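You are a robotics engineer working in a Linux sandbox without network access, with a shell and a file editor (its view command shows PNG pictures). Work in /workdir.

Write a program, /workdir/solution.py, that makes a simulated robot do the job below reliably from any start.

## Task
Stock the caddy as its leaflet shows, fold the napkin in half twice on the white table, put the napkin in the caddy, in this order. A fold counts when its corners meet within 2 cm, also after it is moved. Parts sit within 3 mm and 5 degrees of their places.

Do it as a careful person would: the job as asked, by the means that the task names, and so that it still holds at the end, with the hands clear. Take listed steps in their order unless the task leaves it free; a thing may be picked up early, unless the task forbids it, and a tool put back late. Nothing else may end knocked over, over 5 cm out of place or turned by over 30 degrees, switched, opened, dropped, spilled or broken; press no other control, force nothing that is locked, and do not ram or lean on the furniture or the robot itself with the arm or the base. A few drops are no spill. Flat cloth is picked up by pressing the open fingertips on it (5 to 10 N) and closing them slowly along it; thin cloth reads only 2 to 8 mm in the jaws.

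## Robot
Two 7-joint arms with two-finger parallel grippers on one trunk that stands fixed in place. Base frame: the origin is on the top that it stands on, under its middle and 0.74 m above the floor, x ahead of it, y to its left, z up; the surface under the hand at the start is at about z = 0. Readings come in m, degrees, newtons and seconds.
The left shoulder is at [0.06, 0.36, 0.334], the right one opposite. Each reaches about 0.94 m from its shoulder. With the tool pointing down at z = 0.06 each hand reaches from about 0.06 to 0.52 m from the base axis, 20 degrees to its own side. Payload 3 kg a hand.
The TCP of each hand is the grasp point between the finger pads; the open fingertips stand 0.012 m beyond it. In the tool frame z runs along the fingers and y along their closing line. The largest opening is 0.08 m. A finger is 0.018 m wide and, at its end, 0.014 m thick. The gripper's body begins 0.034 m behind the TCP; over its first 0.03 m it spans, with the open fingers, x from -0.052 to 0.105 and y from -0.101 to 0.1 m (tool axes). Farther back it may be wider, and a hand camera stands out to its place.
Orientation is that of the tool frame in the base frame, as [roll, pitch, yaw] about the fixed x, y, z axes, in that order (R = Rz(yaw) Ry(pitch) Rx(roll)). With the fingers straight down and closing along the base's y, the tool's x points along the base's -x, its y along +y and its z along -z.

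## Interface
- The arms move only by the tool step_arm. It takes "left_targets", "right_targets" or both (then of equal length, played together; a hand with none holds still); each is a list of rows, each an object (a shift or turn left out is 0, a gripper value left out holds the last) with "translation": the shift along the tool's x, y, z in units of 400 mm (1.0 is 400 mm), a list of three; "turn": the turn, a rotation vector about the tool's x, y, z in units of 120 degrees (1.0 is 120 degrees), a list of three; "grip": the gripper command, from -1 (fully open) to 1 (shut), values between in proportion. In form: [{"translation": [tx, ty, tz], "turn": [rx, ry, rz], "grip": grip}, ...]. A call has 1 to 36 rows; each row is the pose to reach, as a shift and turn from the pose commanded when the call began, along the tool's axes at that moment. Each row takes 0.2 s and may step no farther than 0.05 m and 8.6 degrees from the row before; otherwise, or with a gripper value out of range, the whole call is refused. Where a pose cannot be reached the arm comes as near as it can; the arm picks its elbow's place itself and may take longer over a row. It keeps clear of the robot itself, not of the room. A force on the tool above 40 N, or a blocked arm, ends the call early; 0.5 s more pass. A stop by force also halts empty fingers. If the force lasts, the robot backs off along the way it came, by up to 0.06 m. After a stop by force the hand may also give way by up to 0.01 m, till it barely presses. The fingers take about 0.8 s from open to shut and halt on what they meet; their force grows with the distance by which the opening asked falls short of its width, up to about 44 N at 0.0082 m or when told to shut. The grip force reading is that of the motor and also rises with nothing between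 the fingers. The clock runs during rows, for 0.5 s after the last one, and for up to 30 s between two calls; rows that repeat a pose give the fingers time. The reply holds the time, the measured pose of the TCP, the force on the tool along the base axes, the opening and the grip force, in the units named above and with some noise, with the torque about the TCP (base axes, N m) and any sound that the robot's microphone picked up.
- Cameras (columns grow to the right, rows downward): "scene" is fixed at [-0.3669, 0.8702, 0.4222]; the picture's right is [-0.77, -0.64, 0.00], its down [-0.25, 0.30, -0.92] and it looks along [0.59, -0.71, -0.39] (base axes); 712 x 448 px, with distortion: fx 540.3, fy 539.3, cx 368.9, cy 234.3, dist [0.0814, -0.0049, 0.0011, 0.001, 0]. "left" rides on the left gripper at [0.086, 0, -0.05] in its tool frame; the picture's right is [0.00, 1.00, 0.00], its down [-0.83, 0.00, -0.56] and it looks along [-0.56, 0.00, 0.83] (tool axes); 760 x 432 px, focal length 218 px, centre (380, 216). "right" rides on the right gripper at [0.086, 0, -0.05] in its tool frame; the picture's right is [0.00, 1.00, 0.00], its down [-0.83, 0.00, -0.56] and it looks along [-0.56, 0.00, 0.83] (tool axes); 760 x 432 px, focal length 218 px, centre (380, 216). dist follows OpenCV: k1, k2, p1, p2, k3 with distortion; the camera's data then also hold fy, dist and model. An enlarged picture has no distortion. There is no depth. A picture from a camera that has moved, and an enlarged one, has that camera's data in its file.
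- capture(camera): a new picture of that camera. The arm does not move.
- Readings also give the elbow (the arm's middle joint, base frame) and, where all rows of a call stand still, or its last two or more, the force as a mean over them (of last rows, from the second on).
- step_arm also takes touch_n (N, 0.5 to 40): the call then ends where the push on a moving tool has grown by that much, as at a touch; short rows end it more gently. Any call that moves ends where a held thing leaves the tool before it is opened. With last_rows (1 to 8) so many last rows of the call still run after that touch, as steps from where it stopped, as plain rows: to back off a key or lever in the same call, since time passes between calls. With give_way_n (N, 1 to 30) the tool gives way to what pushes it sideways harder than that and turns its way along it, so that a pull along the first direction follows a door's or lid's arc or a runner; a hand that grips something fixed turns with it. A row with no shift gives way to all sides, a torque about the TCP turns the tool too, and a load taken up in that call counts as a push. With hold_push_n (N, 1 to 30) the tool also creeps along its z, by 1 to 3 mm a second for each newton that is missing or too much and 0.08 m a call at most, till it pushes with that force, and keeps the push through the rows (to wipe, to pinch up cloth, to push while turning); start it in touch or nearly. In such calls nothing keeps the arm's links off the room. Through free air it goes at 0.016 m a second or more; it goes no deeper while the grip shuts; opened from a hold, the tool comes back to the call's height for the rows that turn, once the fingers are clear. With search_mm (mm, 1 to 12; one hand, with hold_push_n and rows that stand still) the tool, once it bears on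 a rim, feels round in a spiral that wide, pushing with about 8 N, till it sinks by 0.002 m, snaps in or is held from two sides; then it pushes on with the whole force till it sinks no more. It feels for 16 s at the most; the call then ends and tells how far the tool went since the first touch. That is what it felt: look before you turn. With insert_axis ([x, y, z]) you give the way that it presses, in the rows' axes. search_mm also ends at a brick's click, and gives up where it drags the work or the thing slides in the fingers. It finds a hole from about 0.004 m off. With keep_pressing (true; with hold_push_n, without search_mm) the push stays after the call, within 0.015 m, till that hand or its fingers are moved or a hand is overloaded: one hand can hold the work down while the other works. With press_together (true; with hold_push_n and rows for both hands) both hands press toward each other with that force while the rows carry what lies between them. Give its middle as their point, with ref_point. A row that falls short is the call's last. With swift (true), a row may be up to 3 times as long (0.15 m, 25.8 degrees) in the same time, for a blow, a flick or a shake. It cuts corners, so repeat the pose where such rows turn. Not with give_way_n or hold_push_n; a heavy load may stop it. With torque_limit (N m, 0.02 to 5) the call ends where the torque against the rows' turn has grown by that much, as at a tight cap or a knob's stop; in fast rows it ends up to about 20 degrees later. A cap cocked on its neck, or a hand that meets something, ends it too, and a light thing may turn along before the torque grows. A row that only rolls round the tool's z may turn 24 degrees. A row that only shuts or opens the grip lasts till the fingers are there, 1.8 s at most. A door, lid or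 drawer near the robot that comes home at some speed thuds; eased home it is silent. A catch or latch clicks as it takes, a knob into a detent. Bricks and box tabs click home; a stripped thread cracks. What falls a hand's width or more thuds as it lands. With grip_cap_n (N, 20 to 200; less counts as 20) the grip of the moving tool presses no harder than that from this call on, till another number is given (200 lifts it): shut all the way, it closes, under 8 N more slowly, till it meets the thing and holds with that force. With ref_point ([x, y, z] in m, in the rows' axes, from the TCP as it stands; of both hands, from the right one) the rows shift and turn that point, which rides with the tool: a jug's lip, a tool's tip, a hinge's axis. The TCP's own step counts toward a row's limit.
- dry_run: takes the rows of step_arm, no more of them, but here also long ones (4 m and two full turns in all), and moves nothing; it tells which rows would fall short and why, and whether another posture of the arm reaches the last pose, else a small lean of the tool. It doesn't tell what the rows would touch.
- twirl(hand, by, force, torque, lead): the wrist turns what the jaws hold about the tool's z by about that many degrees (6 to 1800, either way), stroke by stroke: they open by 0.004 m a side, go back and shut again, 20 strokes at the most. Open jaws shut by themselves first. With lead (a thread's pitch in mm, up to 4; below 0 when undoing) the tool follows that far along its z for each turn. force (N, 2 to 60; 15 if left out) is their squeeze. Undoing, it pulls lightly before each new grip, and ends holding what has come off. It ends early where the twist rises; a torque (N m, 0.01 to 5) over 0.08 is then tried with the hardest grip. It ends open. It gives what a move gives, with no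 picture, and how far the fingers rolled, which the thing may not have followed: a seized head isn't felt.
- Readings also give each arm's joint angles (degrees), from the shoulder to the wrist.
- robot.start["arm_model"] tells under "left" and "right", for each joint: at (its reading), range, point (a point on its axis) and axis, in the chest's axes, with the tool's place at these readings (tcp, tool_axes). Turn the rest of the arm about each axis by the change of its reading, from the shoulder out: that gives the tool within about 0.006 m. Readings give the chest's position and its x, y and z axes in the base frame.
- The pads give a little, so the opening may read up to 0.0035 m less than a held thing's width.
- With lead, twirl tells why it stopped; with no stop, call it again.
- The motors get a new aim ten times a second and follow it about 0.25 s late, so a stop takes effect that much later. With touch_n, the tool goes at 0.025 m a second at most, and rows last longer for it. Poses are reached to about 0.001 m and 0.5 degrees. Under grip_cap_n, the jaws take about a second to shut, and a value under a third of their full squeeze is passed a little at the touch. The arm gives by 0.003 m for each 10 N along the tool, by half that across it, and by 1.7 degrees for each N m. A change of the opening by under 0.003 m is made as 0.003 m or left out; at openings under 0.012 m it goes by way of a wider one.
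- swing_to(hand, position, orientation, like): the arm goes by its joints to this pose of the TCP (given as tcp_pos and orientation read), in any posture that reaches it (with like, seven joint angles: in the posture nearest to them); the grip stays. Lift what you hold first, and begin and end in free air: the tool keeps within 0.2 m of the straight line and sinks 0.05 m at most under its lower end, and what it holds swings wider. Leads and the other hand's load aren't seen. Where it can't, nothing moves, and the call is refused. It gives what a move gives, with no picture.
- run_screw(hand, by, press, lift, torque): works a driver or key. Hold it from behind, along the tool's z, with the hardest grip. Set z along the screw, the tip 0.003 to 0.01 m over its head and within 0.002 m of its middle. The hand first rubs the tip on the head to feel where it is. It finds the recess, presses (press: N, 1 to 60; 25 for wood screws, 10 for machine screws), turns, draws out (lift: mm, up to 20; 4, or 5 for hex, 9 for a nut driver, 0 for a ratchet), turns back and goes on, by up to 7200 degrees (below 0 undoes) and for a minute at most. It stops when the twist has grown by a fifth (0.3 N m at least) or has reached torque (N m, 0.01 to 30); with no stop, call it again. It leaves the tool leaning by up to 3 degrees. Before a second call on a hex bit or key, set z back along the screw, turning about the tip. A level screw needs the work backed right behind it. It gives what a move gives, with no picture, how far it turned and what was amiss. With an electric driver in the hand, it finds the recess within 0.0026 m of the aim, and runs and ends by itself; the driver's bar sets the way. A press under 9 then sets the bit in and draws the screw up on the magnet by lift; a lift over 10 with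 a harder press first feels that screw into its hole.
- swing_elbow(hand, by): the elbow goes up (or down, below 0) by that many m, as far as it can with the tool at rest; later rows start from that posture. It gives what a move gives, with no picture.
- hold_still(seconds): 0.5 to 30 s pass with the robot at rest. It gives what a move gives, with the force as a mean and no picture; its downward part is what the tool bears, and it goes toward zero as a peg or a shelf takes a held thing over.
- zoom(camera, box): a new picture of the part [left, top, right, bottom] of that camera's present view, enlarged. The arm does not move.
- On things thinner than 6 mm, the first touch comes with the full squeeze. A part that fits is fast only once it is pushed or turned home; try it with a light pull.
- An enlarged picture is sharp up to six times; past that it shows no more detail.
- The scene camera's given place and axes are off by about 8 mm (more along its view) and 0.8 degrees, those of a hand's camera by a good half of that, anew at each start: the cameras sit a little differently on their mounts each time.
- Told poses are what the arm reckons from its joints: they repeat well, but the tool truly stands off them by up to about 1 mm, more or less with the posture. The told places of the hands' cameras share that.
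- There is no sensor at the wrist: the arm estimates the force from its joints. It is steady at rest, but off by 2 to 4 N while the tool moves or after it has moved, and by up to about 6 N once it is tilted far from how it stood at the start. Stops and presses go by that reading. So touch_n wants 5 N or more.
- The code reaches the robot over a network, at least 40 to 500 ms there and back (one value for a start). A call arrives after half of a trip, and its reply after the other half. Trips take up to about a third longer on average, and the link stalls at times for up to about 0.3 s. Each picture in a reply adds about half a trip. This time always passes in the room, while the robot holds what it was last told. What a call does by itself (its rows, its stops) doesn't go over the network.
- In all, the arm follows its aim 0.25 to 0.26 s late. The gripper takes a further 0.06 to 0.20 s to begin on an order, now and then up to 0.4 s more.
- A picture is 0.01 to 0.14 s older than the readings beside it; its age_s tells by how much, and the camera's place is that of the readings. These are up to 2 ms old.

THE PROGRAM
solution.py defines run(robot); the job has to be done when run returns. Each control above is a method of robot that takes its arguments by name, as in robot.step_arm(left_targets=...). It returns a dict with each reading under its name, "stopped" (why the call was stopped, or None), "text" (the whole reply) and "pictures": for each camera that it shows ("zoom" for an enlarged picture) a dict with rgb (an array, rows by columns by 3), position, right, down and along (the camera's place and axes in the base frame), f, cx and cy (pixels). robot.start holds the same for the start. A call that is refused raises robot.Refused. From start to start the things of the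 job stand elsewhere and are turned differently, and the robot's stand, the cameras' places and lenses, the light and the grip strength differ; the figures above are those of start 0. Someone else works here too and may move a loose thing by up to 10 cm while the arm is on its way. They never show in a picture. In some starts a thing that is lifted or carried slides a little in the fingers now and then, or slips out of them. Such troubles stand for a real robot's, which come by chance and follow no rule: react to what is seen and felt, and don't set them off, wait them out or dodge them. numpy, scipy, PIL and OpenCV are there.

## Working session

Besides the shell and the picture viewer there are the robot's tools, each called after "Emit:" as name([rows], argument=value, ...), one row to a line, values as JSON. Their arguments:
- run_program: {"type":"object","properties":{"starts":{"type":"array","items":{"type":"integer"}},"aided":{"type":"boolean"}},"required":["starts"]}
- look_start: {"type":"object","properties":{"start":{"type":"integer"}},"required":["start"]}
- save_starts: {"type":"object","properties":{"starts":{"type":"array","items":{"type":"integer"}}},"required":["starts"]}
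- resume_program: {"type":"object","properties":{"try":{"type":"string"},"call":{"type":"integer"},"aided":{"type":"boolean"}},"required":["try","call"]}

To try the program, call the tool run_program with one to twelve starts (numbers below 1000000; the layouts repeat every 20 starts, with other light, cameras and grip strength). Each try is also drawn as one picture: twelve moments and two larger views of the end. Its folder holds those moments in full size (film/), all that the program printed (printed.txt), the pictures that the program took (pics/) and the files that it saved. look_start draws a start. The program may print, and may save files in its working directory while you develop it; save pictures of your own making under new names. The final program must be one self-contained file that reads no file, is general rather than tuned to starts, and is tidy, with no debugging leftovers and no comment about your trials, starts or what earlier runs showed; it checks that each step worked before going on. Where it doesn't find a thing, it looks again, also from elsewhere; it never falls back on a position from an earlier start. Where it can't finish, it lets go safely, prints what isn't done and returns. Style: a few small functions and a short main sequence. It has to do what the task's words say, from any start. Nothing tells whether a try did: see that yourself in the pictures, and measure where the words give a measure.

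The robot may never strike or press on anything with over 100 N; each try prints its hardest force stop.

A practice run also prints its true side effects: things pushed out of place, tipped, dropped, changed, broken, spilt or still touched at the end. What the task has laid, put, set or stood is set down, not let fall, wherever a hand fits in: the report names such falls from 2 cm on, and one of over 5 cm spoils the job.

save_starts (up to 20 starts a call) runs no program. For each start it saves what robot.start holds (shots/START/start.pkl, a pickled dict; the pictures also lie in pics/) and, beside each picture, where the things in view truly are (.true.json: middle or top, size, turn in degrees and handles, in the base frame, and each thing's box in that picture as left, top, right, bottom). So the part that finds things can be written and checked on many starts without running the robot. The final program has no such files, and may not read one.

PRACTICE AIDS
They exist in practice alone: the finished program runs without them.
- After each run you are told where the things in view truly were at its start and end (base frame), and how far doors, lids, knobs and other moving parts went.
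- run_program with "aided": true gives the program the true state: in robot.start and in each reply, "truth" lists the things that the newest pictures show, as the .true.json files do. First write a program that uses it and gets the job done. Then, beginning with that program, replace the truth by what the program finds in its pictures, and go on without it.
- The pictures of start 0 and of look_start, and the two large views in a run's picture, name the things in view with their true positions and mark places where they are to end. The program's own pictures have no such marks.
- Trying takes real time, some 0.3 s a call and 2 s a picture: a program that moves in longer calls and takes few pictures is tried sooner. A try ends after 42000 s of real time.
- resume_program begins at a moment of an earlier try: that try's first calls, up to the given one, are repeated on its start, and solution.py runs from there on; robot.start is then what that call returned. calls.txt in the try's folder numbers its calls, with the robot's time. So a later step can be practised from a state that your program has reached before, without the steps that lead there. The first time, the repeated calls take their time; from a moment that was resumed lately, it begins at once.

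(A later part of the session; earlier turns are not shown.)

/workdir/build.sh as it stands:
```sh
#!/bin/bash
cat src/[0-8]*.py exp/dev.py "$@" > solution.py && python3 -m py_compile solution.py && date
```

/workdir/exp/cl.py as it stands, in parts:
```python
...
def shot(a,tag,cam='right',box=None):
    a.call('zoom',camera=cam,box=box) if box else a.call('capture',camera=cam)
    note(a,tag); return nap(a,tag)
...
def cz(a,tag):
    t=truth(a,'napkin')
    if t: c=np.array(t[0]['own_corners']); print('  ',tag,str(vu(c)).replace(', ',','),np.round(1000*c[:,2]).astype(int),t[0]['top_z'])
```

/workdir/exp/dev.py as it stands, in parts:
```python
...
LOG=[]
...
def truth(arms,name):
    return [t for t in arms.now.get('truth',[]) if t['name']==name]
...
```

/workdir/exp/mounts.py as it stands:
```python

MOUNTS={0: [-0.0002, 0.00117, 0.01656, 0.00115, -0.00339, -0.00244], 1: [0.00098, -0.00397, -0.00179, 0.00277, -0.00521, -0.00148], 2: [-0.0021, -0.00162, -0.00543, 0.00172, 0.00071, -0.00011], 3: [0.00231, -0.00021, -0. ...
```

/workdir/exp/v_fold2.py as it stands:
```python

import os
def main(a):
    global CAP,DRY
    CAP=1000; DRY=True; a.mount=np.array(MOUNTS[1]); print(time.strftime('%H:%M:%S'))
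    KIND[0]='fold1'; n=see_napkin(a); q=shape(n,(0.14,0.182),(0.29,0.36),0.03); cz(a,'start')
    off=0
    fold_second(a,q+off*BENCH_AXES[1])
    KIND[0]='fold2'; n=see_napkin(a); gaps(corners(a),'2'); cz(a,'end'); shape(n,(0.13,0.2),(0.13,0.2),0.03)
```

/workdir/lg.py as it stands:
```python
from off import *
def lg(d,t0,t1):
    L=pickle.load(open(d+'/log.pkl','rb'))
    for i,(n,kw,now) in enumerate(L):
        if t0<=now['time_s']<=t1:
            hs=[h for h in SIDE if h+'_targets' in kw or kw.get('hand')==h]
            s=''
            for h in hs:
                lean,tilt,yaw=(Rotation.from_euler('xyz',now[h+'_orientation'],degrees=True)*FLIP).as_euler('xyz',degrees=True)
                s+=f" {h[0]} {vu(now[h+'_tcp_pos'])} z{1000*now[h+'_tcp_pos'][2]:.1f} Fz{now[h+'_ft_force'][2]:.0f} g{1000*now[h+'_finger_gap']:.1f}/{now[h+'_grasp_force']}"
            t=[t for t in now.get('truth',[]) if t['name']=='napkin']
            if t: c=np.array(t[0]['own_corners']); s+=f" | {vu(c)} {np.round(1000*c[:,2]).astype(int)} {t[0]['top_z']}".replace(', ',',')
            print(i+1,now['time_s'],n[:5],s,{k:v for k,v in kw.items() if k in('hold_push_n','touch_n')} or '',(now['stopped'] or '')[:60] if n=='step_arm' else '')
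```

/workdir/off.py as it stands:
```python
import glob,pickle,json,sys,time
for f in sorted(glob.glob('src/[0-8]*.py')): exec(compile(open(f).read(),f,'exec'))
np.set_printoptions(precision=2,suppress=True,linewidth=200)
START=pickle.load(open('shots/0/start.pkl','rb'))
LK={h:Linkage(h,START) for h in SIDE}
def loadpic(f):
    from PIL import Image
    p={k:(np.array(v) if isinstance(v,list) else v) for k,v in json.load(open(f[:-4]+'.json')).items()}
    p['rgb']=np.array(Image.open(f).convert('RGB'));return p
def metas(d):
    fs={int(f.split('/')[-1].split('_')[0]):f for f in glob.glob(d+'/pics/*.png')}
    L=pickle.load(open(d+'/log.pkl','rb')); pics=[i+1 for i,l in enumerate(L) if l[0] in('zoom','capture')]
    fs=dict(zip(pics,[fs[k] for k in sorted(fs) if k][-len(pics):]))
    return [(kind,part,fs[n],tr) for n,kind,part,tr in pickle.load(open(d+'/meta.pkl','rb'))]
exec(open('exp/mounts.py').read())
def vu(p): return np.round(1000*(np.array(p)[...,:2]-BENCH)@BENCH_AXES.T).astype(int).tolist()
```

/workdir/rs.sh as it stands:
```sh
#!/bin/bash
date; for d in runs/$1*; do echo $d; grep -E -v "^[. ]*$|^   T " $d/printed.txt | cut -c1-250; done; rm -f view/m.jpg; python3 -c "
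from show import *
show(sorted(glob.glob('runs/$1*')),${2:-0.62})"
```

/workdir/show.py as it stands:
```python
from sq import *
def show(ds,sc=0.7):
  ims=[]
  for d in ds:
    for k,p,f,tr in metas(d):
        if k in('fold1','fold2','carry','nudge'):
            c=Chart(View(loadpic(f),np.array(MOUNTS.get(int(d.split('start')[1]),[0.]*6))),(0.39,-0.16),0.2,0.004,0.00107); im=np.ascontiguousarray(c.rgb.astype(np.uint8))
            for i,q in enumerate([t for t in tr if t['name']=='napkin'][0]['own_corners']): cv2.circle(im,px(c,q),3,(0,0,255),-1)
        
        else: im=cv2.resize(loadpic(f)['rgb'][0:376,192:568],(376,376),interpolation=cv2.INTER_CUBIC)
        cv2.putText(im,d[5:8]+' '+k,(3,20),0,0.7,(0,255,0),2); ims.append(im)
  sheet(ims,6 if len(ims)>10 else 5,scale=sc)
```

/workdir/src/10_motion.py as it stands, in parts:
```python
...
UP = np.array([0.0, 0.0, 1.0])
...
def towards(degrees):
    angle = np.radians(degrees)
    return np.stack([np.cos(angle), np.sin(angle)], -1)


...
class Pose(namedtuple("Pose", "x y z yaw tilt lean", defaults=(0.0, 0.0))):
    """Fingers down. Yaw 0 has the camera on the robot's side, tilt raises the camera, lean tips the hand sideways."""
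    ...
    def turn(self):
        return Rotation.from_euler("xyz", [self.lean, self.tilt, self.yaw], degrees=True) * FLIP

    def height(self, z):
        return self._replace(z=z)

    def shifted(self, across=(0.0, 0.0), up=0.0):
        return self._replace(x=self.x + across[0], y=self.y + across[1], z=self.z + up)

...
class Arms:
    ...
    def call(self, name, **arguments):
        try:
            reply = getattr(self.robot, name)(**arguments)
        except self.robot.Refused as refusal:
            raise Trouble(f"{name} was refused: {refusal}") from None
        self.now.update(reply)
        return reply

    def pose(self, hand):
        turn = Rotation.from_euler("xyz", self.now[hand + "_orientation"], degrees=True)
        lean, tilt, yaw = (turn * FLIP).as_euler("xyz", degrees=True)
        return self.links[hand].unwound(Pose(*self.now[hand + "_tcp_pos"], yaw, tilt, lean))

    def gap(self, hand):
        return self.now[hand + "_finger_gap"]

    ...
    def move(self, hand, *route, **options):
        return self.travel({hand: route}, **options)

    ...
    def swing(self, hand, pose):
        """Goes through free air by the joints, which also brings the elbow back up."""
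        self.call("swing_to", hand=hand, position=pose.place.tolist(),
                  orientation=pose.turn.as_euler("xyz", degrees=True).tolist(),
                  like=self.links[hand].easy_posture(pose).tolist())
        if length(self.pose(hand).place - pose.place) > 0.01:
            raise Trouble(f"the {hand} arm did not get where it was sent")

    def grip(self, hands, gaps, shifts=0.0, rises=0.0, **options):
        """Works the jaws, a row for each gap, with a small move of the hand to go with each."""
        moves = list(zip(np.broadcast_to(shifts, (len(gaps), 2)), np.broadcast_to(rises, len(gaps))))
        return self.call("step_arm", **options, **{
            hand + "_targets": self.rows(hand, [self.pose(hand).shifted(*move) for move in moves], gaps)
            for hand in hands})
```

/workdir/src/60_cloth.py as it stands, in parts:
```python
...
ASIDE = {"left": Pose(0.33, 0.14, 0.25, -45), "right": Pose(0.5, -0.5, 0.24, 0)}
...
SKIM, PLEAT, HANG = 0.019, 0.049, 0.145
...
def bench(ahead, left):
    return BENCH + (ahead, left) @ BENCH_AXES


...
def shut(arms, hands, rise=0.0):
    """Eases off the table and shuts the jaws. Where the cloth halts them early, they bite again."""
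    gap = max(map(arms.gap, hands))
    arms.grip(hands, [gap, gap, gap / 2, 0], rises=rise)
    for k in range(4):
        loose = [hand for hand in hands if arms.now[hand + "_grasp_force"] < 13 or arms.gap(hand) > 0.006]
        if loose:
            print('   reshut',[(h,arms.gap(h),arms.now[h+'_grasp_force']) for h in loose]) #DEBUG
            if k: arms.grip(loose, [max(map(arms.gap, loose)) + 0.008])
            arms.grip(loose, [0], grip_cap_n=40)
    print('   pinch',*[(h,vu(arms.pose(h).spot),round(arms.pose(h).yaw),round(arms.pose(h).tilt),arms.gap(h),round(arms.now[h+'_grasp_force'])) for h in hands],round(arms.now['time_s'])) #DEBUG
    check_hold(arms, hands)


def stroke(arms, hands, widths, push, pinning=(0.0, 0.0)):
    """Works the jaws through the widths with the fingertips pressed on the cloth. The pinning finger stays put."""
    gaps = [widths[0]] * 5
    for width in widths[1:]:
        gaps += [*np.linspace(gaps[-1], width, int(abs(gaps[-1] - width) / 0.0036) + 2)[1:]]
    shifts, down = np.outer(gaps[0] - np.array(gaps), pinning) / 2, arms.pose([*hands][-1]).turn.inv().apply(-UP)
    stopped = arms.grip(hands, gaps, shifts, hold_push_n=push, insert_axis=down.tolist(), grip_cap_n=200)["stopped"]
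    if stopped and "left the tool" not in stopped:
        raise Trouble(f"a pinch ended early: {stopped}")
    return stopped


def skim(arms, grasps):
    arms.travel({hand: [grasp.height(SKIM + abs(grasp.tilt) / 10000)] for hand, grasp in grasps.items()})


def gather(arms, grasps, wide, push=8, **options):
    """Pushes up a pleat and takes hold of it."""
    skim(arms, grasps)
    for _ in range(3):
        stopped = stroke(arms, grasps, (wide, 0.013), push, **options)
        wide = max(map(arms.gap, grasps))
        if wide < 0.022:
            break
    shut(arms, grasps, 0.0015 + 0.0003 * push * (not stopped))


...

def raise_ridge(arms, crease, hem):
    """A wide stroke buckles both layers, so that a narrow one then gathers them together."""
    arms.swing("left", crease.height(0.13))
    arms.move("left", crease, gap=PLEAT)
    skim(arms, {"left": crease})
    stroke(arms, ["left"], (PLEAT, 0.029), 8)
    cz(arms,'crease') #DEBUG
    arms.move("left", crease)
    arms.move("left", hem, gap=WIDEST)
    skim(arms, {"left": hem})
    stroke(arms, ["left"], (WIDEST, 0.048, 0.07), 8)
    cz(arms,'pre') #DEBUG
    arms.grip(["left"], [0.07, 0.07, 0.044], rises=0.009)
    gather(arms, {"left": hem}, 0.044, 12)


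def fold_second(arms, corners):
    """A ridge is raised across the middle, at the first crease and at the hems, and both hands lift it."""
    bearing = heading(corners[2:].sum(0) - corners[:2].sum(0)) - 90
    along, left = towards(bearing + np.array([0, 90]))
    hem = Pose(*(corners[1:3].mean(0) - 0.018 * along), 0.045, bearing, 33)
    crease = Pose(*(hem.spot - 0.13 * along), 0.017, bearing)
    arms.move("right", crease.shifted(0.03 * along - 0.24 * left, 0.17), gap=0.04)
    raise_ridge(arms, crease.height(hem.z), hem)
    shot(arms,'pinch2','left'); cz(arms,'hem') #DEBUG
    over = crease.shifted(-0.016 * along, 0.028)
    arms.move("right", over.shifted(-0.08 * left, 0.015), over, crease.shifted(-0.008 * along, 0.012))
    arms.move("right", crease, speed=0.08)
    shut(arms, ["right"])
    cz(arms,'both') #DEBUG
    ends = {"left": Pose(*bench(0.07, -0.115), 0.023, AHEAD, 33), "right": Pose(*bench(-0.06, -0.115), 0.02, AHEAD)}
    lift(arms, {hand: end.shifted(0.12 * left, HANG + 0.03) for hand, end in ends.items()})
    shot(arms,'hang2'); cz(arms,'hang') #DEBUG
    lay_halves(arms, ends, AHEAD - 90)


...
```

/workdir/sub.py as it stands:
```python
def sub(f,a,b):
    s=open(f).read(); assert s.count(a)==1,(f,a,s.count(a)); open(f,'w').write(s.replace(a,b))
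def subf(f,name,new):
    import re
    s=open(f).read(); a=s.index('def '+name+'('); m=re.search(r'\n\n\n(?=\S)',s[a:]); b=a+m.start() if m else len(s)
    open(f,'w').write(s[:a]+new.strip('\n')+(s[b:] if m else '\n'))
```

```bash
cd /workdir && ./rs.sh 049 0.8; python3 -c "
from lg import *
lg('runs/049_start1',0,1000)" | cut -c1-170 | sed -n 8,30p
```

```text
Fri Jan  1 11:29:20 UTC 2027
runs/049_start1
11:13:10
   shape [164, 335, 165, 338] [1, 2, 9, 1] 7 dg -8
   start [[75,-188],[76,141],[70,150],[74,-180]] [2 3 1 1] 0.017
   crease [[67,-186],[67,138],[62,147],[67,-178]] [2 3 1 1] 0.015
   pre [[78,-179],[78,130],[73,140],[78,-172]] [2 3 1 1] 0.019
   pinch ('left', [61, -22], 40, 33, 0.0021, 24) 202
   hem [[90,-167],[88,116],[76,139],[78,-173]] [1 2 1 1] 0.02
   reshut [('right', 0.0021, 3.2)]
   reshut [('right', 0.0021, 2.8)]
   reshut [('right', 0.0021, 4.0)]
   reshut [('right', 0.0021, 4.6)]
   pinch ('right', [-70, -19], 40, 0, 0.0018, 23) 231
   both [[78,-167],[78,121],[66,143],[67,-175]] [1 2 1 1] 0.021
   hang [[81,13],[76,12],[-48,72],[-90,-55]] [34 36  1  1] 0.199
   landed [[90,30],[83,30],[-93,95],[-68,-2]] [1 2 1 1] 0.046
   GAPS 2 {'01': 7, '23': 101}
   end [[89,28],[81,27],[-98,93],[-69,-5]] [1 2 1 1] 0.036
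   shape [192, 135, 278, 237] [17, 11, 1, 55] 36 dg 148
real 704.8013606071472 11:24:55
8 184.9 step_  l [-68, -18] z41.8 Fz0 g27.9/0.0 | [[68,-186],[68,139],[62,147],[68,-179]] [2 3 1 1] 0.013  
9 186.5 step_  l [60, -21] z45.9 Fz-2 g80.1/0.1 | [[68,-186],[68,139],[62,147],[68,-179]] [2 3 1 1] 0.013  
10 187.4 step_  l [61, -21] z21.3 Fz1 g80.1/0.0 | [[68,-186],[68,139],[62,147],[68,-179]] [2 3 1 1] 0.013  
11 194.0 step_  l [62, -22] z16.9 Fz8 g69.3/0.0 | [[78,-179],[78,130],[73,140],[78,-172]] [2 3 1 1] 0.019 {'hold_push_n': 8} 
12 195.8 step_  l [61, -20] z22.2 Fz-0 g43.8/0.0 | [[78,-181],[77,131],[72,140],[78,-172]] [2 3 1 1] 0.019  
13 196.7 step_  l [61, -21] z22.1 Fz0 g43.8/0.1 | [[78,-181],[77,131],[72,140],[78,-172]] [2 3 1 1] 0.019  
14 200.3 step_  l [61, -22] z16.7 Fz12 g12.6/2.5 | [[88,-168],[89,114],[76,137],[78,-173]] [1 2 1 1] 0.02 {'hold_push_n': 12} 
15 202.5 step_  l [61, -22] z17.0 Fz2 g2.1/24.2 | [[90,-167],[88,116],[76,139],[78,-173]] [1 2 1 1] 0.02  
16 202.5 captu  | [[90,-167],[88,116],[76,139],[78,-173]] [1 2 1 1] 0.02  
17 206.2 step_  r [-78, -20] z29.1 Fz1 g39.9/0.0 | [[90,-167],[88,116],[76,139],[78,-173]] [1 2 1 1] 0.02  
18 207.0 step_  r [-70, -19] z16.4 Fz-0 g39.9/0.1 | [[90,-167],[88,116],[76,139],[78,-173]] [1 2 1 1] 0.02  
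19 213.9 step_  r [-69, -19] z17.4 Fz1 g2.1/3.2 | [[77,-166],[77,120],[66,142],[66,-174]] [1 3 1 1] 0.02  
20 214.7 step_  r [-69, -19] z17.4 Fz1 g2.1/2.8 | [[77,-166],[77,120],[66,142],[66,-174]] [1 3 1 1] 0.02  
21 215.8 step_  r [-70, -19] z16.9 Fz-0 g10.2/0.2 | [[79,-167],[79,120],[68,143],[69,-175]] [1 2 1 1] 0.019  
22 221.4 step_  r [-70, -19] z17.0 Fz-0 g2.1/4.0 | [[78,-167],[78,121],[66,143],[67,-175]] [1 2 1 1] 0.021  
23 222.5 step_  r [-70, -19] z17.0 Fz-0 g10.2/0.0 | [[78,-167],[79,120],[68,143],[68,-176]] [1 2 1 1] 0.019  
24 228.1 step_  r [-70, -19] z17.0 Fz-0 g2.1/4.6 | [[78,-167],[78,121],[66,143],[67,-175]] [1 2 1 1] 0.021  
25 229.6 step_  r [-70, -19] z17.0 Fz-0 g10.2/0.7 | [[78,-167],[80,121],[68,144],[68,-176]] [1 2 1 1] 0.02  
26 230.6 step_  r [-70, -19] z17.0 Fz-0 g1.8/23.3 | [[78,-167],[78,121],[66,143],[67,-175]] [1 2 1 1] 0.021  
27 232.8 step_  l [71, 5] z197.7 Fz-2 g2.1/24.2 r [-59, 4] z194.9 Fz-0 g1.8/23.7 | [[82,17],[76,13],[-48,73],[-89,-56]] [34 36  1  1] 0.199  
28 232.8 captu  | [[81,13],[76,12],[-48,72],[-90,-55]] [34 36  1  1] 0.199  
29 235.1 step_  l [70, 120] z198.0 Fz-1 g2.1/24.2 r [-60, 120] z195.4 Fz-2 g1.8/23.7 | [[85,128],[80,126],[-34,108],[-72,29]] [35 38  1  1] 0.2  
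30 239.6 step_  l [70, -115] z22.9 Fz-0 g2.1/24.0 r [-59, -114] z20.0 Fz0 g1.8/24.0 | [[90,30],[83,30],[-93,95],[-68,-2]] [1 2 1 1] 0.046  
```

View /workdir/view/m.jpg

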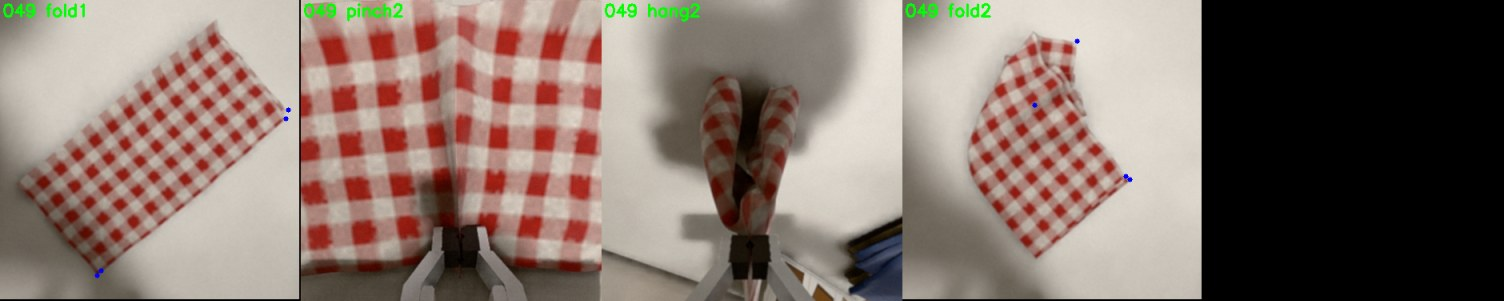

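```bash
cd /workdir
python3 - <<'E'
from sub import *
f='src/60_cloth.py'
sub(f,', grip_cap_n=200)',')')
sub(f,'''            if k: arms.grip(loose, [max(map(arms.gap, loose)) + 0.008])
            arms.grip(loose, [0], grip_cap_n=40)''','''            arms.grip(loose, [max(map(arms.gap, loose)) + 0.008])
            arms.grip(loose, [0])''')
sub(f,'for k in range(4):\n        loose','for _ in range(3):\n        loose')
E
cat > exp/v.py <<'E'
def lay(a,p):
    c=np.array(truth(a,'napkin')[0]['own_corners']); return np.round(1000*(c[:,:2]-p.spot)@towards(p.yaw+90)).astype(int)[[0,1,3,2]]
def main(a):
    global CAP,DRY
    CAP=1000; a.call('capture',camera='right'); a.swing('right',ASIDE['right'])
    for k,(off,w,push,step,tilt) in enumerate(PARAMS):
        p=Pose(*bench(0.059+(0.004 if not tilt else 0)+0.004*k,-0.02+off),0.035,40,tilt)
        if not k: a.swing('left',p.height(0.1))
        a.move('left',p,gap=w); skim(a,{'left':p}); s=lay(a,p)
        g=[w]*7+[*np.linspace(w,0.013,int((w-0.013)/step)+2)[1:]]
        r=a.grip(['left'],g,hold_push_n=push,insert_axis=p.turn.inv().apply(-UP).tolist()); s1=lay(a,p); g=a.gap('left')
        a.grip(['left'],[g,g,g/2,0],rises=0.0015+0.0003*push*(not r['stopped'])); s2=lay(a,p); g2=a.gap('left'),a.now['left_grasp_force']
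        print((off,w,push,step,tilt),s,s1-s,s2-s,'F',r['left_ft_force'][2],g,g2,(r['stopped'] or '')[:60])
        if k<len(PARAMS)-1: a.grip(['left'],[0.02,0.02,0.03],rises=[0,0,0.022])
E
echo "PARAMS=[(0,0.052,26,0.0036,33),(-0.063,0.052,26,0.0036,33),(0.063,0.052,26,0.0036,33)]" > exp/p.py; ./build.sh exp/mounts.py exp/cl.py exp/v.py exp/p.py
```

```text
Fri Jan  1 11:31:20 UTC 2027
```

Emit:
resume_program(try="038_start1", call=79, aided=true)

```text
start 1: the program ran to its end; ended at 211 s after 17 calls; force stops 0; side effects: tc napkin is still touched; picture: runs/050_start1/film.png
truly, at the start (base frame, m): white salt shaker middle [0.402, -0.447, 0.04], turned 90.0 degrees; black pepper shaker middle [0.402, -0.52, 0.04], turned 90.0 degrees; hot sauce bottle middle [0.402, -0.593, 0.064], turned -90.0 degrees; honey pot middle [0.328, -0.56, 0.031], turned 90.0 degrees; honey pot lid middle [0.328, -0.48, 0.021], turned 90.0 degrees; steel shaker cap middle [0.254, -0.447, 0.014], turned 90.0 degrees; steel shaker cap middle [0.254, -0.52, 0.014], turned 90.0 degrees; black sauce cap middle [0.254, -0.593, 0.015], turned 90.0 degrees; napkin middle [0.411, -0.239, 0.024], its own corners [[0.364, -0.354, 0.004], [0.411, -0.261, 0.001], [0.502, -0.132, 0.001], [0.342, -0.228, 0.006]], 22% lying open; white table top [0.365, -0.085, 0.0], turned -90.0 degrees; caddy top [0.328, -0.52, 0.006], turned -90.0 degrees; wooden table caddy middle [0.357, -0.52, 0.011], turned -90.0 degrees; leaflet middle [0.632, 0.268, 0.133], turned -95.0 degrees
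truly, at the end (base frame, m): white salt shaker middle [0.402, -0.447, 0.04], turned 90.0 degrees; black pepper shaker middle [0.402, -0.52, 0.04], turned 90.0 degrees; hot sauce bottle middle [0.402, -0.593, 0.064], turned -90.0 degrees; honey pot middle [0.328, -0.56, 0.031], turned 90.0 degrees; honey pot lid middle [0.328, -0.48, 0.021], turned 90.0 degrees; steel shaker cap middle [0.254, -0.447, 0.014], turned 90.0 degrees; steel shaker cap middle [0.254, -0.52, 0.014], turned 90.0 degrees; black sauce cap middle [0.254, -0.593, 0.015], turned 90.0 degrees; napkin middle [0.406, -0.141, 0.004], its own corners [[0.564, -0.2, 0.002], [0.396, 0.001, 0.004], [0.379, 0.016, 0.001], [0.557, -0.197, 0.001]], 46% lying open; white table top [0.365, -0.085, 0.0], turned -90.0 degrees; caddy top [0.328, -0.52, 0.006], turned -90.0 degrees; wooden table caddy middle [0.357, -0.52, 0.011], turned -90.0 degrees; leaflet middle [0.632, 0.268, 0.133], turned -95.0 degrees; folded beige shorts middle [0.346, 0.325, 0.024], turned -89.0 degrees; folded grey shorts middle [0.338, 0.322, 0.008], turned -91.0 degrees; blue shorts middle [0.334, 0.352, 0.04], its own corners (two of the hem, then the upper outer ends) [[0.391, 0.168, 0.034], [0.407, 0.186, 0.042], [0.487, 0.3, 0.033], [0.487, 0.289, 0.042]], the middle of its top edge [0.495, 0.48, 0.048], 33% lying open
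```

```bash
cd /workdir; grep -v '^[. ]*$' runs/050*/printed.txt
```

```text
(0, 0.052, 26, 0.0036, 33) [-168  161 -160  170] [  7 -11   7 -11] [ 19 -22  14 -11] F 4.2 0.0408 (0.0027, 14.3) stopped in row 10 (left hand): the held thing left the tool;
(-0.063, 0.052, 26, 0.0036, 33) [-89 203 -86 223] [16 -5 17 -6] [18 -5 21 -5] F 24.5 0.0147 (0.0117, 23.8) 
(0.063, 0.052, 26, 0.0036, 33) [-200   72 -194   91] [-11 -22 -10 -22] [-11 -21 -10 -18] F 25.9 0.0141 (0.0066, 6.2) 
real 324.48318457603455 11:37:12
```

```bash
cd /workdir && cat > exp/v.py <<'E'
def lay(a,p):
    c=np.array(truth(a,'napkin')[0]['own_corners']); return np.round(1000*(c[:,:2]-p.spot)@towards(p.yaw+90)).astype(int)[[0,1,3,2]]
def main(a):
    global CAP,DRY
    CAP=1000; a.call('capture',camera='right'); a.swing('right',ASIDE['right'])
    off,w,push,tilt=PARAMS
    p=Pose(*bench(0.059,-0.022+off),0.035,40,tilt)
    a.swing('left',p.height(0.1))
    a.move('left',p,gap=w); s=lay(a,p); n=len(LOG)
    gather(a,{'left':p},w,push)
    a.move('left',a.pose('left').shifted(up=0.07),speed=0.12)
    print(PARAMS,s)
    for _,kw,now in LOG[n+1:]:
        a.now=now; print('  ',lay(a,p)-s,now['left_finger_gap'],now['left_grasp_force'],'F',now['left_ft_force'][2],'z',now['left_tcp_pos'][2],(now['stopped'] or '')[:18])
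E
echo "PARAMS=(0.002,0.052,26,33)" > exp/p.py; ./build.sh exp/mounts.py exp/cl.py exp/v.py exp/p.py
```

```text
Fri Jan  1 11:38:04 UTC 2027
```

Emit:
resume_program(try="038_start1", call=79, aided=true)

```text
start 1: the program ran to its end; ended at 185 s after 8 calls; force stops 0; side effects: tc napkin is still touched; picture: runs/051_start1/film.png
truly, at the start (base frame, m): white salt shaker middle [0.402, -0.447, 0.04], turned 90.0 degrees; black pepper shaker middle [0.402, -0.52, 0.04], turned 90.0 degrees; hot sauce bottle middle [0.402, -0.593, 0.064], turned -90.0 degrees; honey pot middle [0.328, -0.56, 0.031], turned 90.0 degrees; honey pot lid middle [0.328, -0.48, 0.021], turned 90.0 degrees; steel shaker cap middle [0.254, -0.447, 0.014], turned 90.0 degrees; steel shaker cap middle [0.254, -0.52, 0.014], turned 90.0 degrees; black sauce cap middle [0.254, -0.593, 0.015], turned 90.0 degrees; napkin middle [0.411, -0.239, 0.024], its own corners [[0.364, -0.354, 0.004], [0.411, -0.261, 0.001], [0.502, -0.132, 0.001], [0.342, -0.228, 0.006]], 22% lying open; white table top [0.365, -0.085, 0.0], turned -90.0 degrees; caddy top [0.328, -0.52, 0.006], turned -90.0 degrees; wooden table caddy middle [0.357, -0.52, 0.011], turned -90.0 degrees; leaflet middle [0.632, 0.268, 0.133], turned -95.0 degrees
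truly, at the end (base frame, m): white salt shaker middle [0.402, -0.447, 0.04], turned 90.0 degrees; black pepper shaker middle [0.402, -0.52, 0.04], turned 90.0 degrees; hot sauce bottle middle [0.402, -0.593, 0.064], turned -90.0 degrees; honey pot middle [0.328, -0.56, 0.031], turned 90.0 degrees; honey pot lid middle [0.328, -0.48, 0.021], turned 90.0 degrees; steel shaker cap middle [0.254, -0.447, 0.014], turned 90.0 degrees; steel shaker cap middle [0.254, -0.52, 0.014], turned 90.0 degrees; black sauce cap middle [0.254, -0.593, 0.015], turned 90.0 degrees; napkin middle [0.412, -0.135, 0.018], its own corners [[0.549, -0.163, 0.001], [0.43, 0.012, 0.007], [0.42, 0.022, 0.001], [0.542, -0.169, 0.001]], 42% lying open; white table top [0.365, -0.085, 0.0], turned -90.0 degrees; caddy top [0.328, -0.52, 0.006], turned -90.0 degrees; wooden table caddy middle [0.357, -0.52, 0.011], turned -90.0 degrees; leaflet middle [0.632, 0.268, 0.133], turned -95.0 degrees
```

```bash
cd /workdir && echo "PARAMS=(-0.002,0.052,26,33)" > exp/p.py; ./build.sh exp/mounts.py exp/cl.py exp/v.py exp/p.py
```

```text
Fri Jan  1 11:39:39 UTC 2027
```

Emit:
resume_program(try="038_start1", call=79, aided=true)

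```text
start 1: the program ran to its end; ended at 185 s after 8 calls; force stops 0; side effects: tc napkin is still touched; picture: runs/052_start1/film.png
truly, at the start (base frame, m): white salt shaker middle [0.402, -0.447, 0.04], turned 90.0 degrees; black pepper shaker middle [0.402, -0.52, 0.04], turned 90.0 degrees; hot sauce bottle middle [0.402, -0.593, 0.064], turned -90.0 degrees; honey pot middle [0.328, -0.56, 0.031], turned 90.0 degrees; honey pot lid middle [0.328, -0.48, 0.021], turned 90.0 degrees; steel shaker cap middle [0.254, -0.447, 0.014], turned 90.0 degrees; steel shaker cap middle [0.254, -0.52, 0.014], turned 90.0 degrees; black sauce cap middle [0.254, -0.593, 0.015], turned 90.0 degrees; napkin middle [0.411, -0.239, 0.024], its own corners [[0.364, -0.354, 0.004], [0.411, -0.261, 0.001], [0.502, -0.132, 0.001], [0.342, -0.228, 0.006]], 22% lying open; white table top [0.365, -0.085, 0.0], turned -90.0 degrees; caddy top [0.328, -0.52, 0.006], turned -90.0 degrees; wooden table caddy middle [0.357, -0.52, 0.011], turned -90.0 degrees; leaflet middle [0.632, 0.268, 0.133], turned -95.0 degrees
truly, at the end (base frame, m): white salt shaker middle [0.402, -0.447, 0.04], turned 90.0 degrees; black pepper shaker middle [0.402, -0.52, 0.04], turned 90.0 degrees; hot sauce bottle middle [0.402, -0.593, 0.064], turned -90.0 degrees; honey pot middle [0.328, -0.56, 0.031], turned 90.0 degrees; honey pot lid middle [0.328, -0.48, 0.021], turned 90.0 degrees; steel shaker cap middle [0.254, -0.447, 0.014], turned 90.0 degrees; steel shaker cap middle [0.254, -0.52, 0.014], turned 90.0 degrees; black sauce cap middle [0.254, -0.593, 0.015], turned 90.0 degrees; napkin middle [0.411, -0.139, 0.018], its own corners [[0.551, -0.168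, 0.001], [0.427, 0.005, 0.004], [0.418, 0.014, 0.001], [0.544, -0.173, 0.001]], 42% lying open; white table top [0.365, -0.085, 0.0], turned -90.0 degrees; caddy top [0.328, -0.52, 0.006], turned -90.0 degrees; wooden table caddy middle [0.357, -0.52, 0.011], turned -90.0 degrees; leaflet middle [0.632, 0.268, 0.133], turned -95.0 degrees
```

```bash
cd /workdir; grep -hv '^[. ]*$' runs/05[12]*/printed.txt
```

```text
   pinch ('left', [59, -21], 40, 33, 0.0027, 24) 184
(0.002, 0.052, 26, 33) [-168  161 -160  170]
   [ 20 -34  13 -28] 0.0135 4.1 F 25.4 z 0.0167 
   [ 24 -31  17 -25] 0.0027 24.2 F 4.4 z 0.0171 
   [ 58 -61  50 -55] 0.0027 24.1 F -1.4 z 0.0849 
real 56.29770064353943 11:39:13
   pinch ('left', [59, -25], 40, 33, 0.0027, 24) 183
(-0.002, 0.052, 26, 33) [-164  165 -156  174]
   [ 19 -35  13 -31] 0.0132 4.3 F 23.6 z 0.0167 
   [ 20 -36  14 -32] 0.0027 24.2 F 6.0 z 0.017 
   [ 53 -64  45 -60] 0.0027 24.1 F -1.4 z 0.0847 
real 57.90425705909729 11:40:49
```

```bash
cd /workdir
python3 - <<'E'
from sub import *
f='src/60_cloth.py'
subf(f,'raise_ridge','''
def raise_ridge(arms, crease, hem):
    """The left hand puckers the crease and pinches the hems, pressing hard so that the lower layer comes along."""
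    arms.swing("left", crease.height(0.13))
    arms.move("left", crease, gap=PLEAT)
    skim(arms, {"left": crease})
    stroke(arms, ["left"], (PLEAT, 0.029), 8)
    cz(arms,'crease') #DEBUG
    arms.move("left", crease, hem, gap=0.052)
    gather(arms, {"left": hem}, 0.052, 26)
''')
sub(f,"arms.grip(loose, [max(map(arms.gap, loose)) + 0.008])","arms.grip(loose, [max(map(arms.gap, loose)) + wider])")
sub(f,'for _ in range(3):\n        loose','for wider in (0.004, 0.004, 0.008):\n        loose')
E
./build.sh exp/mounts.py exp/cl.py exp/v_fold2.py
```

```text
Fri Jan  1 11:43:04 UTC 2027
```

Emit:
resume_program(try="038_start1", call=79, aided=true)

```text
start 1: the program ran to its end; ended at 243 s after 31 calls; force stops 0; side effects: none; picture: runs/053_start1/film.png
truly, at the start (base frame, m): white salt shaker middle [0.402, -0.447, 0.04], turned 90.0 degrees; black pepper shaker middle [0.402, -0.52, 0.04], turned 90.0 degrees; hot sauce bottle middle [0.402, -0.593, 0.064], turned -90.0 degrees; honey pot middle [0.328, -0.56, 0.031], turned 90.0 degrees; honey pot lid middle [0.328, -0.48, 0.021], turned 90.0 degrees; steel shaker cap middle [0.254, -0.447, 0.014], turned 90.0 degrees; steel shaker cap middle [0.254, -0.52, 0.014], turned 90.0 degrees; black sauce cap middle [0.254, -0.593, 0.015], turned 90.0 degrees; napkin middle [0.411, -0.239, 0.024], its own corners [[0.364, -0.354, 0.004], [0.411, -0.261, 0.001], [0.502, -0.132, 0.001], [0.342, -0.228, 0.006]], 22% lying open; white table top [0.365, -0.085, 0.0], turned -90.0 degrees; caddy top [0.328, -0.52, 0.006], turned -90.0 degrees; wooden table caddy middle [0.357, -0.52, 0.011], turned -90.0 degrees; leaflet middle [0.632, 0.268, 0.133], turned -95.0 degrees
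truly, at the end (base frame, m): white salt shaker middle [0.402, -0.447, 0.04], turned 90.0 degrees; black pepper shaker middle [0.402, -0.52, 0.04], turned 90.0 degrees; hot sauce bottle middle [0.402, -0.593, 0.064], turned -90.0 degrees; honey pot middle [0.328, -0.56, 0.031], turned 90.0 degrees; honey pot lid middle [0.328, -0.48, 0.021], turned 90.0 degrees; steel shaker cap middle [0.254, -0.447, 0.014], turned 90.0 degrees; steel shaker cap middle [0.254, -0.52, 0.014], turned 90.0 degrees; black sauce cap middle [0.254, -0.593, 0.015], turned 90.0 degrees; napkin middle [0.379, -0.185, 0.008], its own corners [[0.424, -0.068, 0.001], [0.421, -0.064, 0.002], [0.318, -0.113, 0.001], [0.303, -0.216, 0.001]], 32% lying open; white table top [0.365, -0.085, 0.0], turned -90.0 degrees; caddy top [0.328, -0.52, 0.006], turned -90.0 degrees; blue shorts middle [0.334, 0.352, 0.04], its own corners (two of the hem, then the upper outer ends) [[0.391, 0.168, 0.034], [0.407, 0.186, 0.042], [0.487, 0.3, 0.033], [0.487, 0.289, 0.042]], the middle of its top edge [0.495, 0.48, 0.048], 33% lying open; folded beige shorts middle [0.346, 0.325, 0.024], turned -89.0 degrees; folded grey shorts middle [0.338, 0.322, 0.008], turned -91.0 degrees; leaflet middle [0.632, 0.268, 0.133], turned -95.0 degrees; wooden table caddy middle [0.357, -0.52, 0.011], turned -90.0 degrees
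```

```bash
cd /workdir && ./rs.sh 053 0.8
```

```text
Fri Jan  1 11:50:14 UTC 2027
runs/053_start1
11:43:18
   shape [164, 335, 165, 338] [1, 2, 9, 1] 7 dg -8
   start [[75,-188],[76,141],[70,150],[74,-180]] [2 3 1 1] 0.017
   crease [[67,-185],[67,139],[61,147],[67,-178]] [2 3 1 1] 0.015
   reshut [('left', 0.0057, 0.1)]
   reshut [('left', 0.0021, 9.0)]
   pinch ('left', [62, -22], 40, 33, 0.0021, 23) 202
   hem [[89,-168],[88,118],[74,140],[76,-175]] [1 2 1 1] 0.018
   reshut [('right', 0.0024, 5.6)]
   pinch ('right', [-69, -19], 39, 0, 0.0021, 21) 223
   both [[73,-168],[75,121],[61,141],[62,-178]] [1 2 1 1] 0.02
   hang [[75,14],[76,17],[-16,60],[-64,-55]] [35 36  1  1] 0.199
   landed [[76,24],[75,31],[-33,57],[-111,-10]] [1 2 1 1] 0.033
   GAPS 2 {'01': 5, '02': 115, '12': 114, '23': 104}
   end [[77,23],[77,28],[-33,57],[-111,-13]] [1 2 1 1] 0.03
   shape [157, 166, 259, 213] [1, 4, 1, 39] 21 dg 111
real 394.1420466899872 11:49:52
```

View /workdir/view/m.jpg

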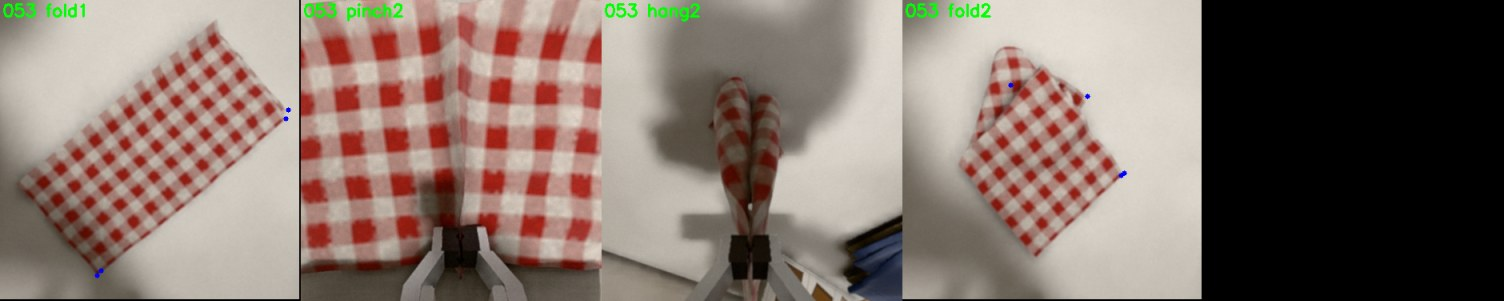

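```bash
cd /workdir
python3 - <<'E'
from sub import *
sub('exp/v.py','''    off,w,push,tilt=PARAMS
    p=Pose(*bench(0.059,-0.022+off),0.035,40,tilt)
    a.swing('left',p.height(0.1))
''','''    u,off,w,push,tilt,seed=PARAMS
    p=Pose(*bench(u,-0.022+off),0.045,40,tilt)
    if seed:
        c=Pose(*bench(-0.069,-0.02+off),0.045,40); a.swing('left',c.height(0.1)); a.move('left',c,gap=PLEAT); skim(a,{'left':c}); stroke(a,['left'],(PLEAT,seed),8); a.move('left',c); cz(a,'seed')
    else: a.swing('left',p.height(0.1))
''')
sub('exp/v.py',"n=len(LOG)","shot(a,'over','left'); n=len(LOG)")
E
echo "PARAMS=(0.050,0.0,0.052,26,33,0.029)" > exp/p.py; ./build.sh exp/mounts.py exp/cl.py exp/v.py exp/p.py
```

```text
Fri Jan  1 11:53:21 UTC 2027
```

Emit:
resume_program(try="038_start1", call=79, aided=true)

```text
start 1: the program ran to its end; ended at 194 s after 15 calls; force stops 0; side effects: tc napkin is still touched; picture: runs/054_start1/film.png
truly, at the start (base frame, m): white salt shaker middle [0.402, -0.447, 0.04], turned 90.0 degrees; black pepper shaker middle [0.402, -0.52, 0.04], turned 90.0 degrees; hot sauce bottle middle [0.402, -0.593, 0.064], turned -90.0 degrees; honey pot middle [0.328, -0.56, 0.031], turned 90.0 degrees; honey pot lid middle [0.328, -0.48, 0.021], turned 90.0 degrees; steel shaker cap middle [0.254, -0.447, 0.014], turned 90.0 degrees; steel shaker cap middle [0.254, -0.52, 0.014], turned 90.0 degrees; black sauce cap middle [0.254, -0.593, 0.015], turned 90.0 degrees; napkin middle [0.411, -0.239, 0.024], its own corners [[0.364, -0.354, 0.004], [0.411, -0.261, 0.001], [0.502, -0.132, 0.001], [0.342, -0.228, 0.006]], 22% lying open; white table top [0.365, -0.085, 0.0], turned -90.0 degrees; caddy top [0.328, -0.52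, 0.006], turned -90.0 degrees; wooden table caddy middle [0.357, -0.52, 0.011], turned -90.0 degrees; leaflet middle [0.632, 0.268, 0.133], turned -95.0 degrees
truly, at the end (base frame, m): white salt shaker middle [0.402, -0.447, 0.04], turned 90.0 degrees; black pepper shaker middle [0.402, -0.52, 0.04], turned 90.0 degrees; hot sauce bottle middle [0.402, -0.593, 0.064], turned -90.0 degrees; honey pot middle [0.328, -0.56, 0.031], turned 90.0 degrees; honey pot lid middle [0.328, -0.48, 0.021], turned 90.0 degrees; steel shaker cap middle [0.254, -0.447, 0.014], turned 90.0 degrees; steel shaker cap middle [0.254, -0.52, 0.014], turned 90.0 degrees; black sauce cap middle [0.254, -0.593, 0.015], turned 90.0 degrees; napkin middle [0.404, -0.152, 0.028], its own corners [[0.539, -0.183, 0.001], [0.395, -0.017, 0.004], [0.385, -0.012, 0.001], [0.534, -0.178, 0.001]], 36% lying open; white table top [0.365, -0.085, 0.0], turned -90.0 degrees; caddy top [0.328, -0.52, 0.006], turned -90.0 degrees; wooden table caddy middle [0.357, -0.52, 0.011], turned -90.0 degrees; leaflet middle [0.632, 0.268, 0.133], turned -95.0 degrees
```

```bash
cd /workdir && echo "PARAMS=(0.062,0.0,0.052,26,33,0)" > exp/p.py; ./build.sh exp/mounts.py exp/cl.py exp/v.py exp/p.py
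```

```text
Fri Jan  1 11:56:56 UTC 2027
```

Emit:
resume_program(try="038_start1", call=79, aided=true)

```text
start 1: the program ran to its end; ended at 203 s after 14 calls; force stops 0; side effects: tc napkin is still touched; picture: runs/055_start1/film.png
truly, at the start (base frame, m): white salt shaker middle [0.402, -0.447, 0.04], turned 90.0 degrees; black pepper shaker middle [0.402, -0.52, 0.04], turned 90.0 degrees; hot sauce bottle middle [0.402, -0.593, 0.064], turned -90.0 degrees; honey pot middle [0.328, -0.56, 0.031], turned 90.0 degrees; honey pot lid middle [0.328, -0.48, 0.021], turned 90.0 degrees; steel shaker cap middle [0.254, -0.447, 0.014], turned 90.0 degrees; steel shaker cap middle [0.254, -0.52, 0.014], turned 90.0 degrees; black sauce cap middle [0.254, -0.593, 0.015], turned 90.0 degrees; napkin middle [0.411, -0.239, 0.024], its own corners [[0.364, -0.354, 0.004], [0.411, -0.261, 0.001], [0.502, -0.132, 0.001], [0.342, -0.228, 0.006]], 22% lying open; white table top [0.365, -0.085, 0.0], turned -90.0 degrees; caddy top [0.328, -0.52, 0.006], turned -90.0 degrees; wooden table caddy middle [0.357, -0.52, 0.011], turned -90.0 degrees; leaflet middle [0.632, 0.268, 0.133], turned -95.0 degrees
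truly, at the end (base frame, m): white salt shaker middle [0.402, -0.447, 0.04], turned 90.0 degrees; black pepper shaker middle [0.402, -0.52, 0.04], turned 90.0 degrees; hot sauce bottle middle [0.402, -0.593, 0.064], turned -90.0 degrees; honey pot middle [0.328, -0.56, 0.031], turned 90.0 degrees; honey pot lid middle [0.328, -0.48, 0.021], turned 90.0 degrees; steel shaker cap middle [0.254, -0.447, 0.014], turned 90.0 degrees; steel shaker cap middle [0.254, -0.52, 0.014], turned 90.0 degrees; black sauce cap middle [0.254, -0.593, 0.015], turned 90.0 degrees; napkin middle [0.415, -0.139, 0.019], its own corners [[0.552, -0.137, 0.001], [0.424, -0.004, 0.005], [0.412, 0.008, 0.001], [0.552, -0.168, 0.001]], 42% lying open; white table top [0.365, -0.085, 0.0], turned -90.0 degrees; caddy top [0.328, -0.52, 0.006], turned -90.0 degrees; wooden table caddy middle [0.357, -0.52, 0.011], turned -90.0 degrees; leaflet middle [0.632, 0.268, 0.133], turned -95.0 degrees
```

```bash
cd /workdir; grep -hvE '^[. ]*$| T |real' runs/05[45]*/printed.txt;  python3 -c "
from lg import *
lg('runs/053_start1',184,203)" | cut -c1-190
```

```text
   seed [[67,-186],[67,139],[62,148],[67,-178]] [2 3 1 1] 0.015
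   reshut [('left', 0.0129, 0.5)]
   pinch ('left', [52, -26], 40, 33, 0.0021, 24) 192
(0.05, 0.0, 0.052, 26, 33, 0.029) [-164  161 -156  170]
   [ 15 -24  12 -23] 0.0129 0.1 F 2.4 z 0.017 stopped in row 16 
   [ 15 -24  12 -23] 0.0129 0.5 F 0.7 z 0.0172 stopped in row 1 (
   [ 14 -24  11 -22] 0.0168 0.1 F -0.8 z 0.0173 
   [ 12 -26  11 -24] 0.0021 24.0 F -0.7 z 0.0181 
   [ 47 -58  46 -57] 0.0021 24.0 F -1.8 z 0.0878 
   reshut [('left', 0.0039, 3.7)]
   reshut [('left', 0.0033, 4.9)]
   pinch ('left', [63, -25], 40, 33, 0.0027, 24) 202
(0.062, 0.0, 0.052, 26, 33, 0) [-166  163 -158  172]
   [ 11 -19   9 -19] 0.0306 0.1 F 5.4 z 0.017 stopped in row 11 
   [ 17 -31  12 -30] 0.0129 7.4 F 27.3 z 0.0169 
   [ 20 -33  13 -32] 0.0039 3.7 F 8.1 z 0.0171 
   [ 28 -29   9 -28] 0.0087 0.1 F 1.4 z 0.0177 
   [ 31 -29   9 -28] 0.0033 4.9 F 1.6 z 0.018 
   [ 29 -29   9 -28] 0.0063 0.2 F 1.2 z 0.0181 
   [ 37 -29   9 -28] 0.0027 23.6 F 1.3 z 0.0177 
   [ 76 -69  44 -61] 0.0027 23.6 F -1.8 z 0.0842 
8 185.5 step_  l [61, -20] z42.3 Fz-0 g51.9/0.0 | [[68,-186],[69,139],[63,148],[68,-179]] [2 3 1 1] 0.014  
9 186.4 step_  l [61, -20] z22.2 Fz0 g51.9/0.1 | [[68,-186],[69,139],[63,148],[68,-179]] [2 3 1 1] 0.014  
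10 190.8 step_  l [62, -24] z16.7 Fz25 g12.9/7.8 | [[87,-171],[88,116],[75,136],[76,-174]] [1 2 1 1] 0.02 {'hold_push_n': 26} 
11 192.6 step_  l [62, -22] z17.3 Fz2 g5.7/0.1 | [[88,-168],[88,116],[76,137],[76,-174]] [1 2 1 1] 0.019  stopped in row 3 (left hand): the held thing left the tool; 
12 193.9 step_  l [62, -22] z17.5 Fz1 g9.3/0.2 | [[89,-168],[88,117],[74,139],[76,-174]] [1 2 1 1] 0.018  
13 199.6 step_  l [62, -22] z17.5 Fz1 g2.1/9.0 | [[89,-168],[88,117],[74,139],[76,-175]] [1 2 1 1] 0.018  
14 200.9 step_  l [62, -22] z17.2 Fz3 g6.3/0.0 | [[89,-168],[87,118],[74,140],[76,-175]] [1 2 1 1] 0.018  
15 202.0 step_  l [62, -22] z17.4 Fz1 g2.1/23.4 | [[89,-168],[88,118],[74,140],[76,-175]] [1 2 1 1] 0.018  
16 202.0 captu  | [[89,-168],[88,118],[74,140],[76,-175]] [1 2 1 1] 0.018  
```

```bash
cd /workdir
python3 - <<'E'
from sub import *
f='src/60_cloth.py'
sub(f,'0.018 * along), 0.045, bearing, 33','0.028 * along), 0.045, bearing, 33')
sub(f,'hem.spot - 0.13 * along','hem.spot - 0.125 * along')
sub(f,'0.052, 26)','0.052, 20)')
sub(f,'bench(0.07, -0.115)','bench(0.065, -0.115)')
E
sed -i 's/off=0$/off=0.003/' exp/v_fold2.py; ./build.sh exp/mounts.py exp/cl.py exp/v_fold2.py
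```

```text
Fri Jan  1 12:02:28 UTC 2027
```

Emit:
resume_program(try="038_start1", call=79, aided=true)

```text
start 1: the program ran to its end; ended at 218 s after 25 calls; force stops 0; side effects: none; picture: runs/056_start1/film.png
truly, at the start (base frame, m): white salt shaker middle [0.402, -0.447, 0.04], turned 90.0 degrees; black pepper shaker middle [0.402, -0.52, 0.04], turned 90.0 degrees; hot sauce bottle middle [0.402, -0.593, 0.064], turned -90.0 degrees; honey pot middle [0.328, -0.56, 0.031], turned 90.0 degrees; honey pot lid middle [0.328, -0.48, 0.021], turned 90.0 degrees; steel shaker cap middle [0.254, -0.447, 0.014], turned 90.0 degrees; steel shaker cap middle [0.254, -0.52, 0.014], turned 90.0 degrees; black sauce cap middle [0.254, -0.593, 0.015], turned 90.0 degrees; napkin middle [0.411, -0.239, 0.024], its own corners [[0.364, -0.354, 0.004], [0.411, -0.261, 0.001], [0.502, -0.132, 0.001], [0.342, -0.228, 0.006]], 22% lying open; white table top [0.365, -0.085, 0.0], turned -90.0 degrees; caddy top [0.328, -0.52, 0.006], turned -90.0 degrees; wooden table caddy middle [0.357, -0.52, 0.011], turned -90.0 degrees; leaflet middle [0.632, 0.268, 0.133], turned -95.0 degrees
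truly, at the end (base frame, m): white salt shaker middle [0.402, -0.447, 0.04], turned 90.0 degrees; black pepper shaker middle [0.402, -0.52, 0.04], turned 90.0 degrees; hot sauce bottle middle [0.402, -0.593, 0.064], turned -90.0 degrees; honey pot middle [0.328, -0.56, 0.031], turned 90.0 degrees; honey pot lid middle [0.328, -0.48, 0.021], turned 90.0 degrees; steel shaker cap middle [0.254, -0.447, 0.014], turned 90.0 degrees; steel shaker cap middle [0.254, -0.52, 0.014], turned 90.0 degrees; black sauce cap middle [0.254, -0.593, 0.015], turned 90.0 degrees; napkin middle [0.431, -0.171, 0.004], its own corners [[0.446, -0.066, 0.001], [0.447, -0.067, 0.004], [0.43, -0.055, 0.001], [0.42, -0.065, 0.001]], 26% lying open; white table top [0.365, -0.085, 0.0], turned -90.0 degrees; caddy top [0.328, -0.52, 0.006], turned -90.0 degrees; blue shorts middle [0.334, 0.352, 0.04], its own corners (two of the hem, then the upper outer ends) [[0.391, 0.168, 0.034], [0.407, 0.186, 0.042], [0.487, 0.3, 0.033], [0.487, 0.289, 0.042]], the middle of its top edge [0.495, 0.48, 0.048], 33% lying open; folded beige shorts middle [0.346, 0.325, 0.024], turned -89.0 degrees; folded grey shorts middle [0.338, 0.322, 0.008], turned -91.0 degrees; leaflet middle [0.632, 0.268, 0.133], turned -95.0 degrees; wooden table caddy middle [0.357, -0.52, 0.011], turned -90.0 degrees
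```

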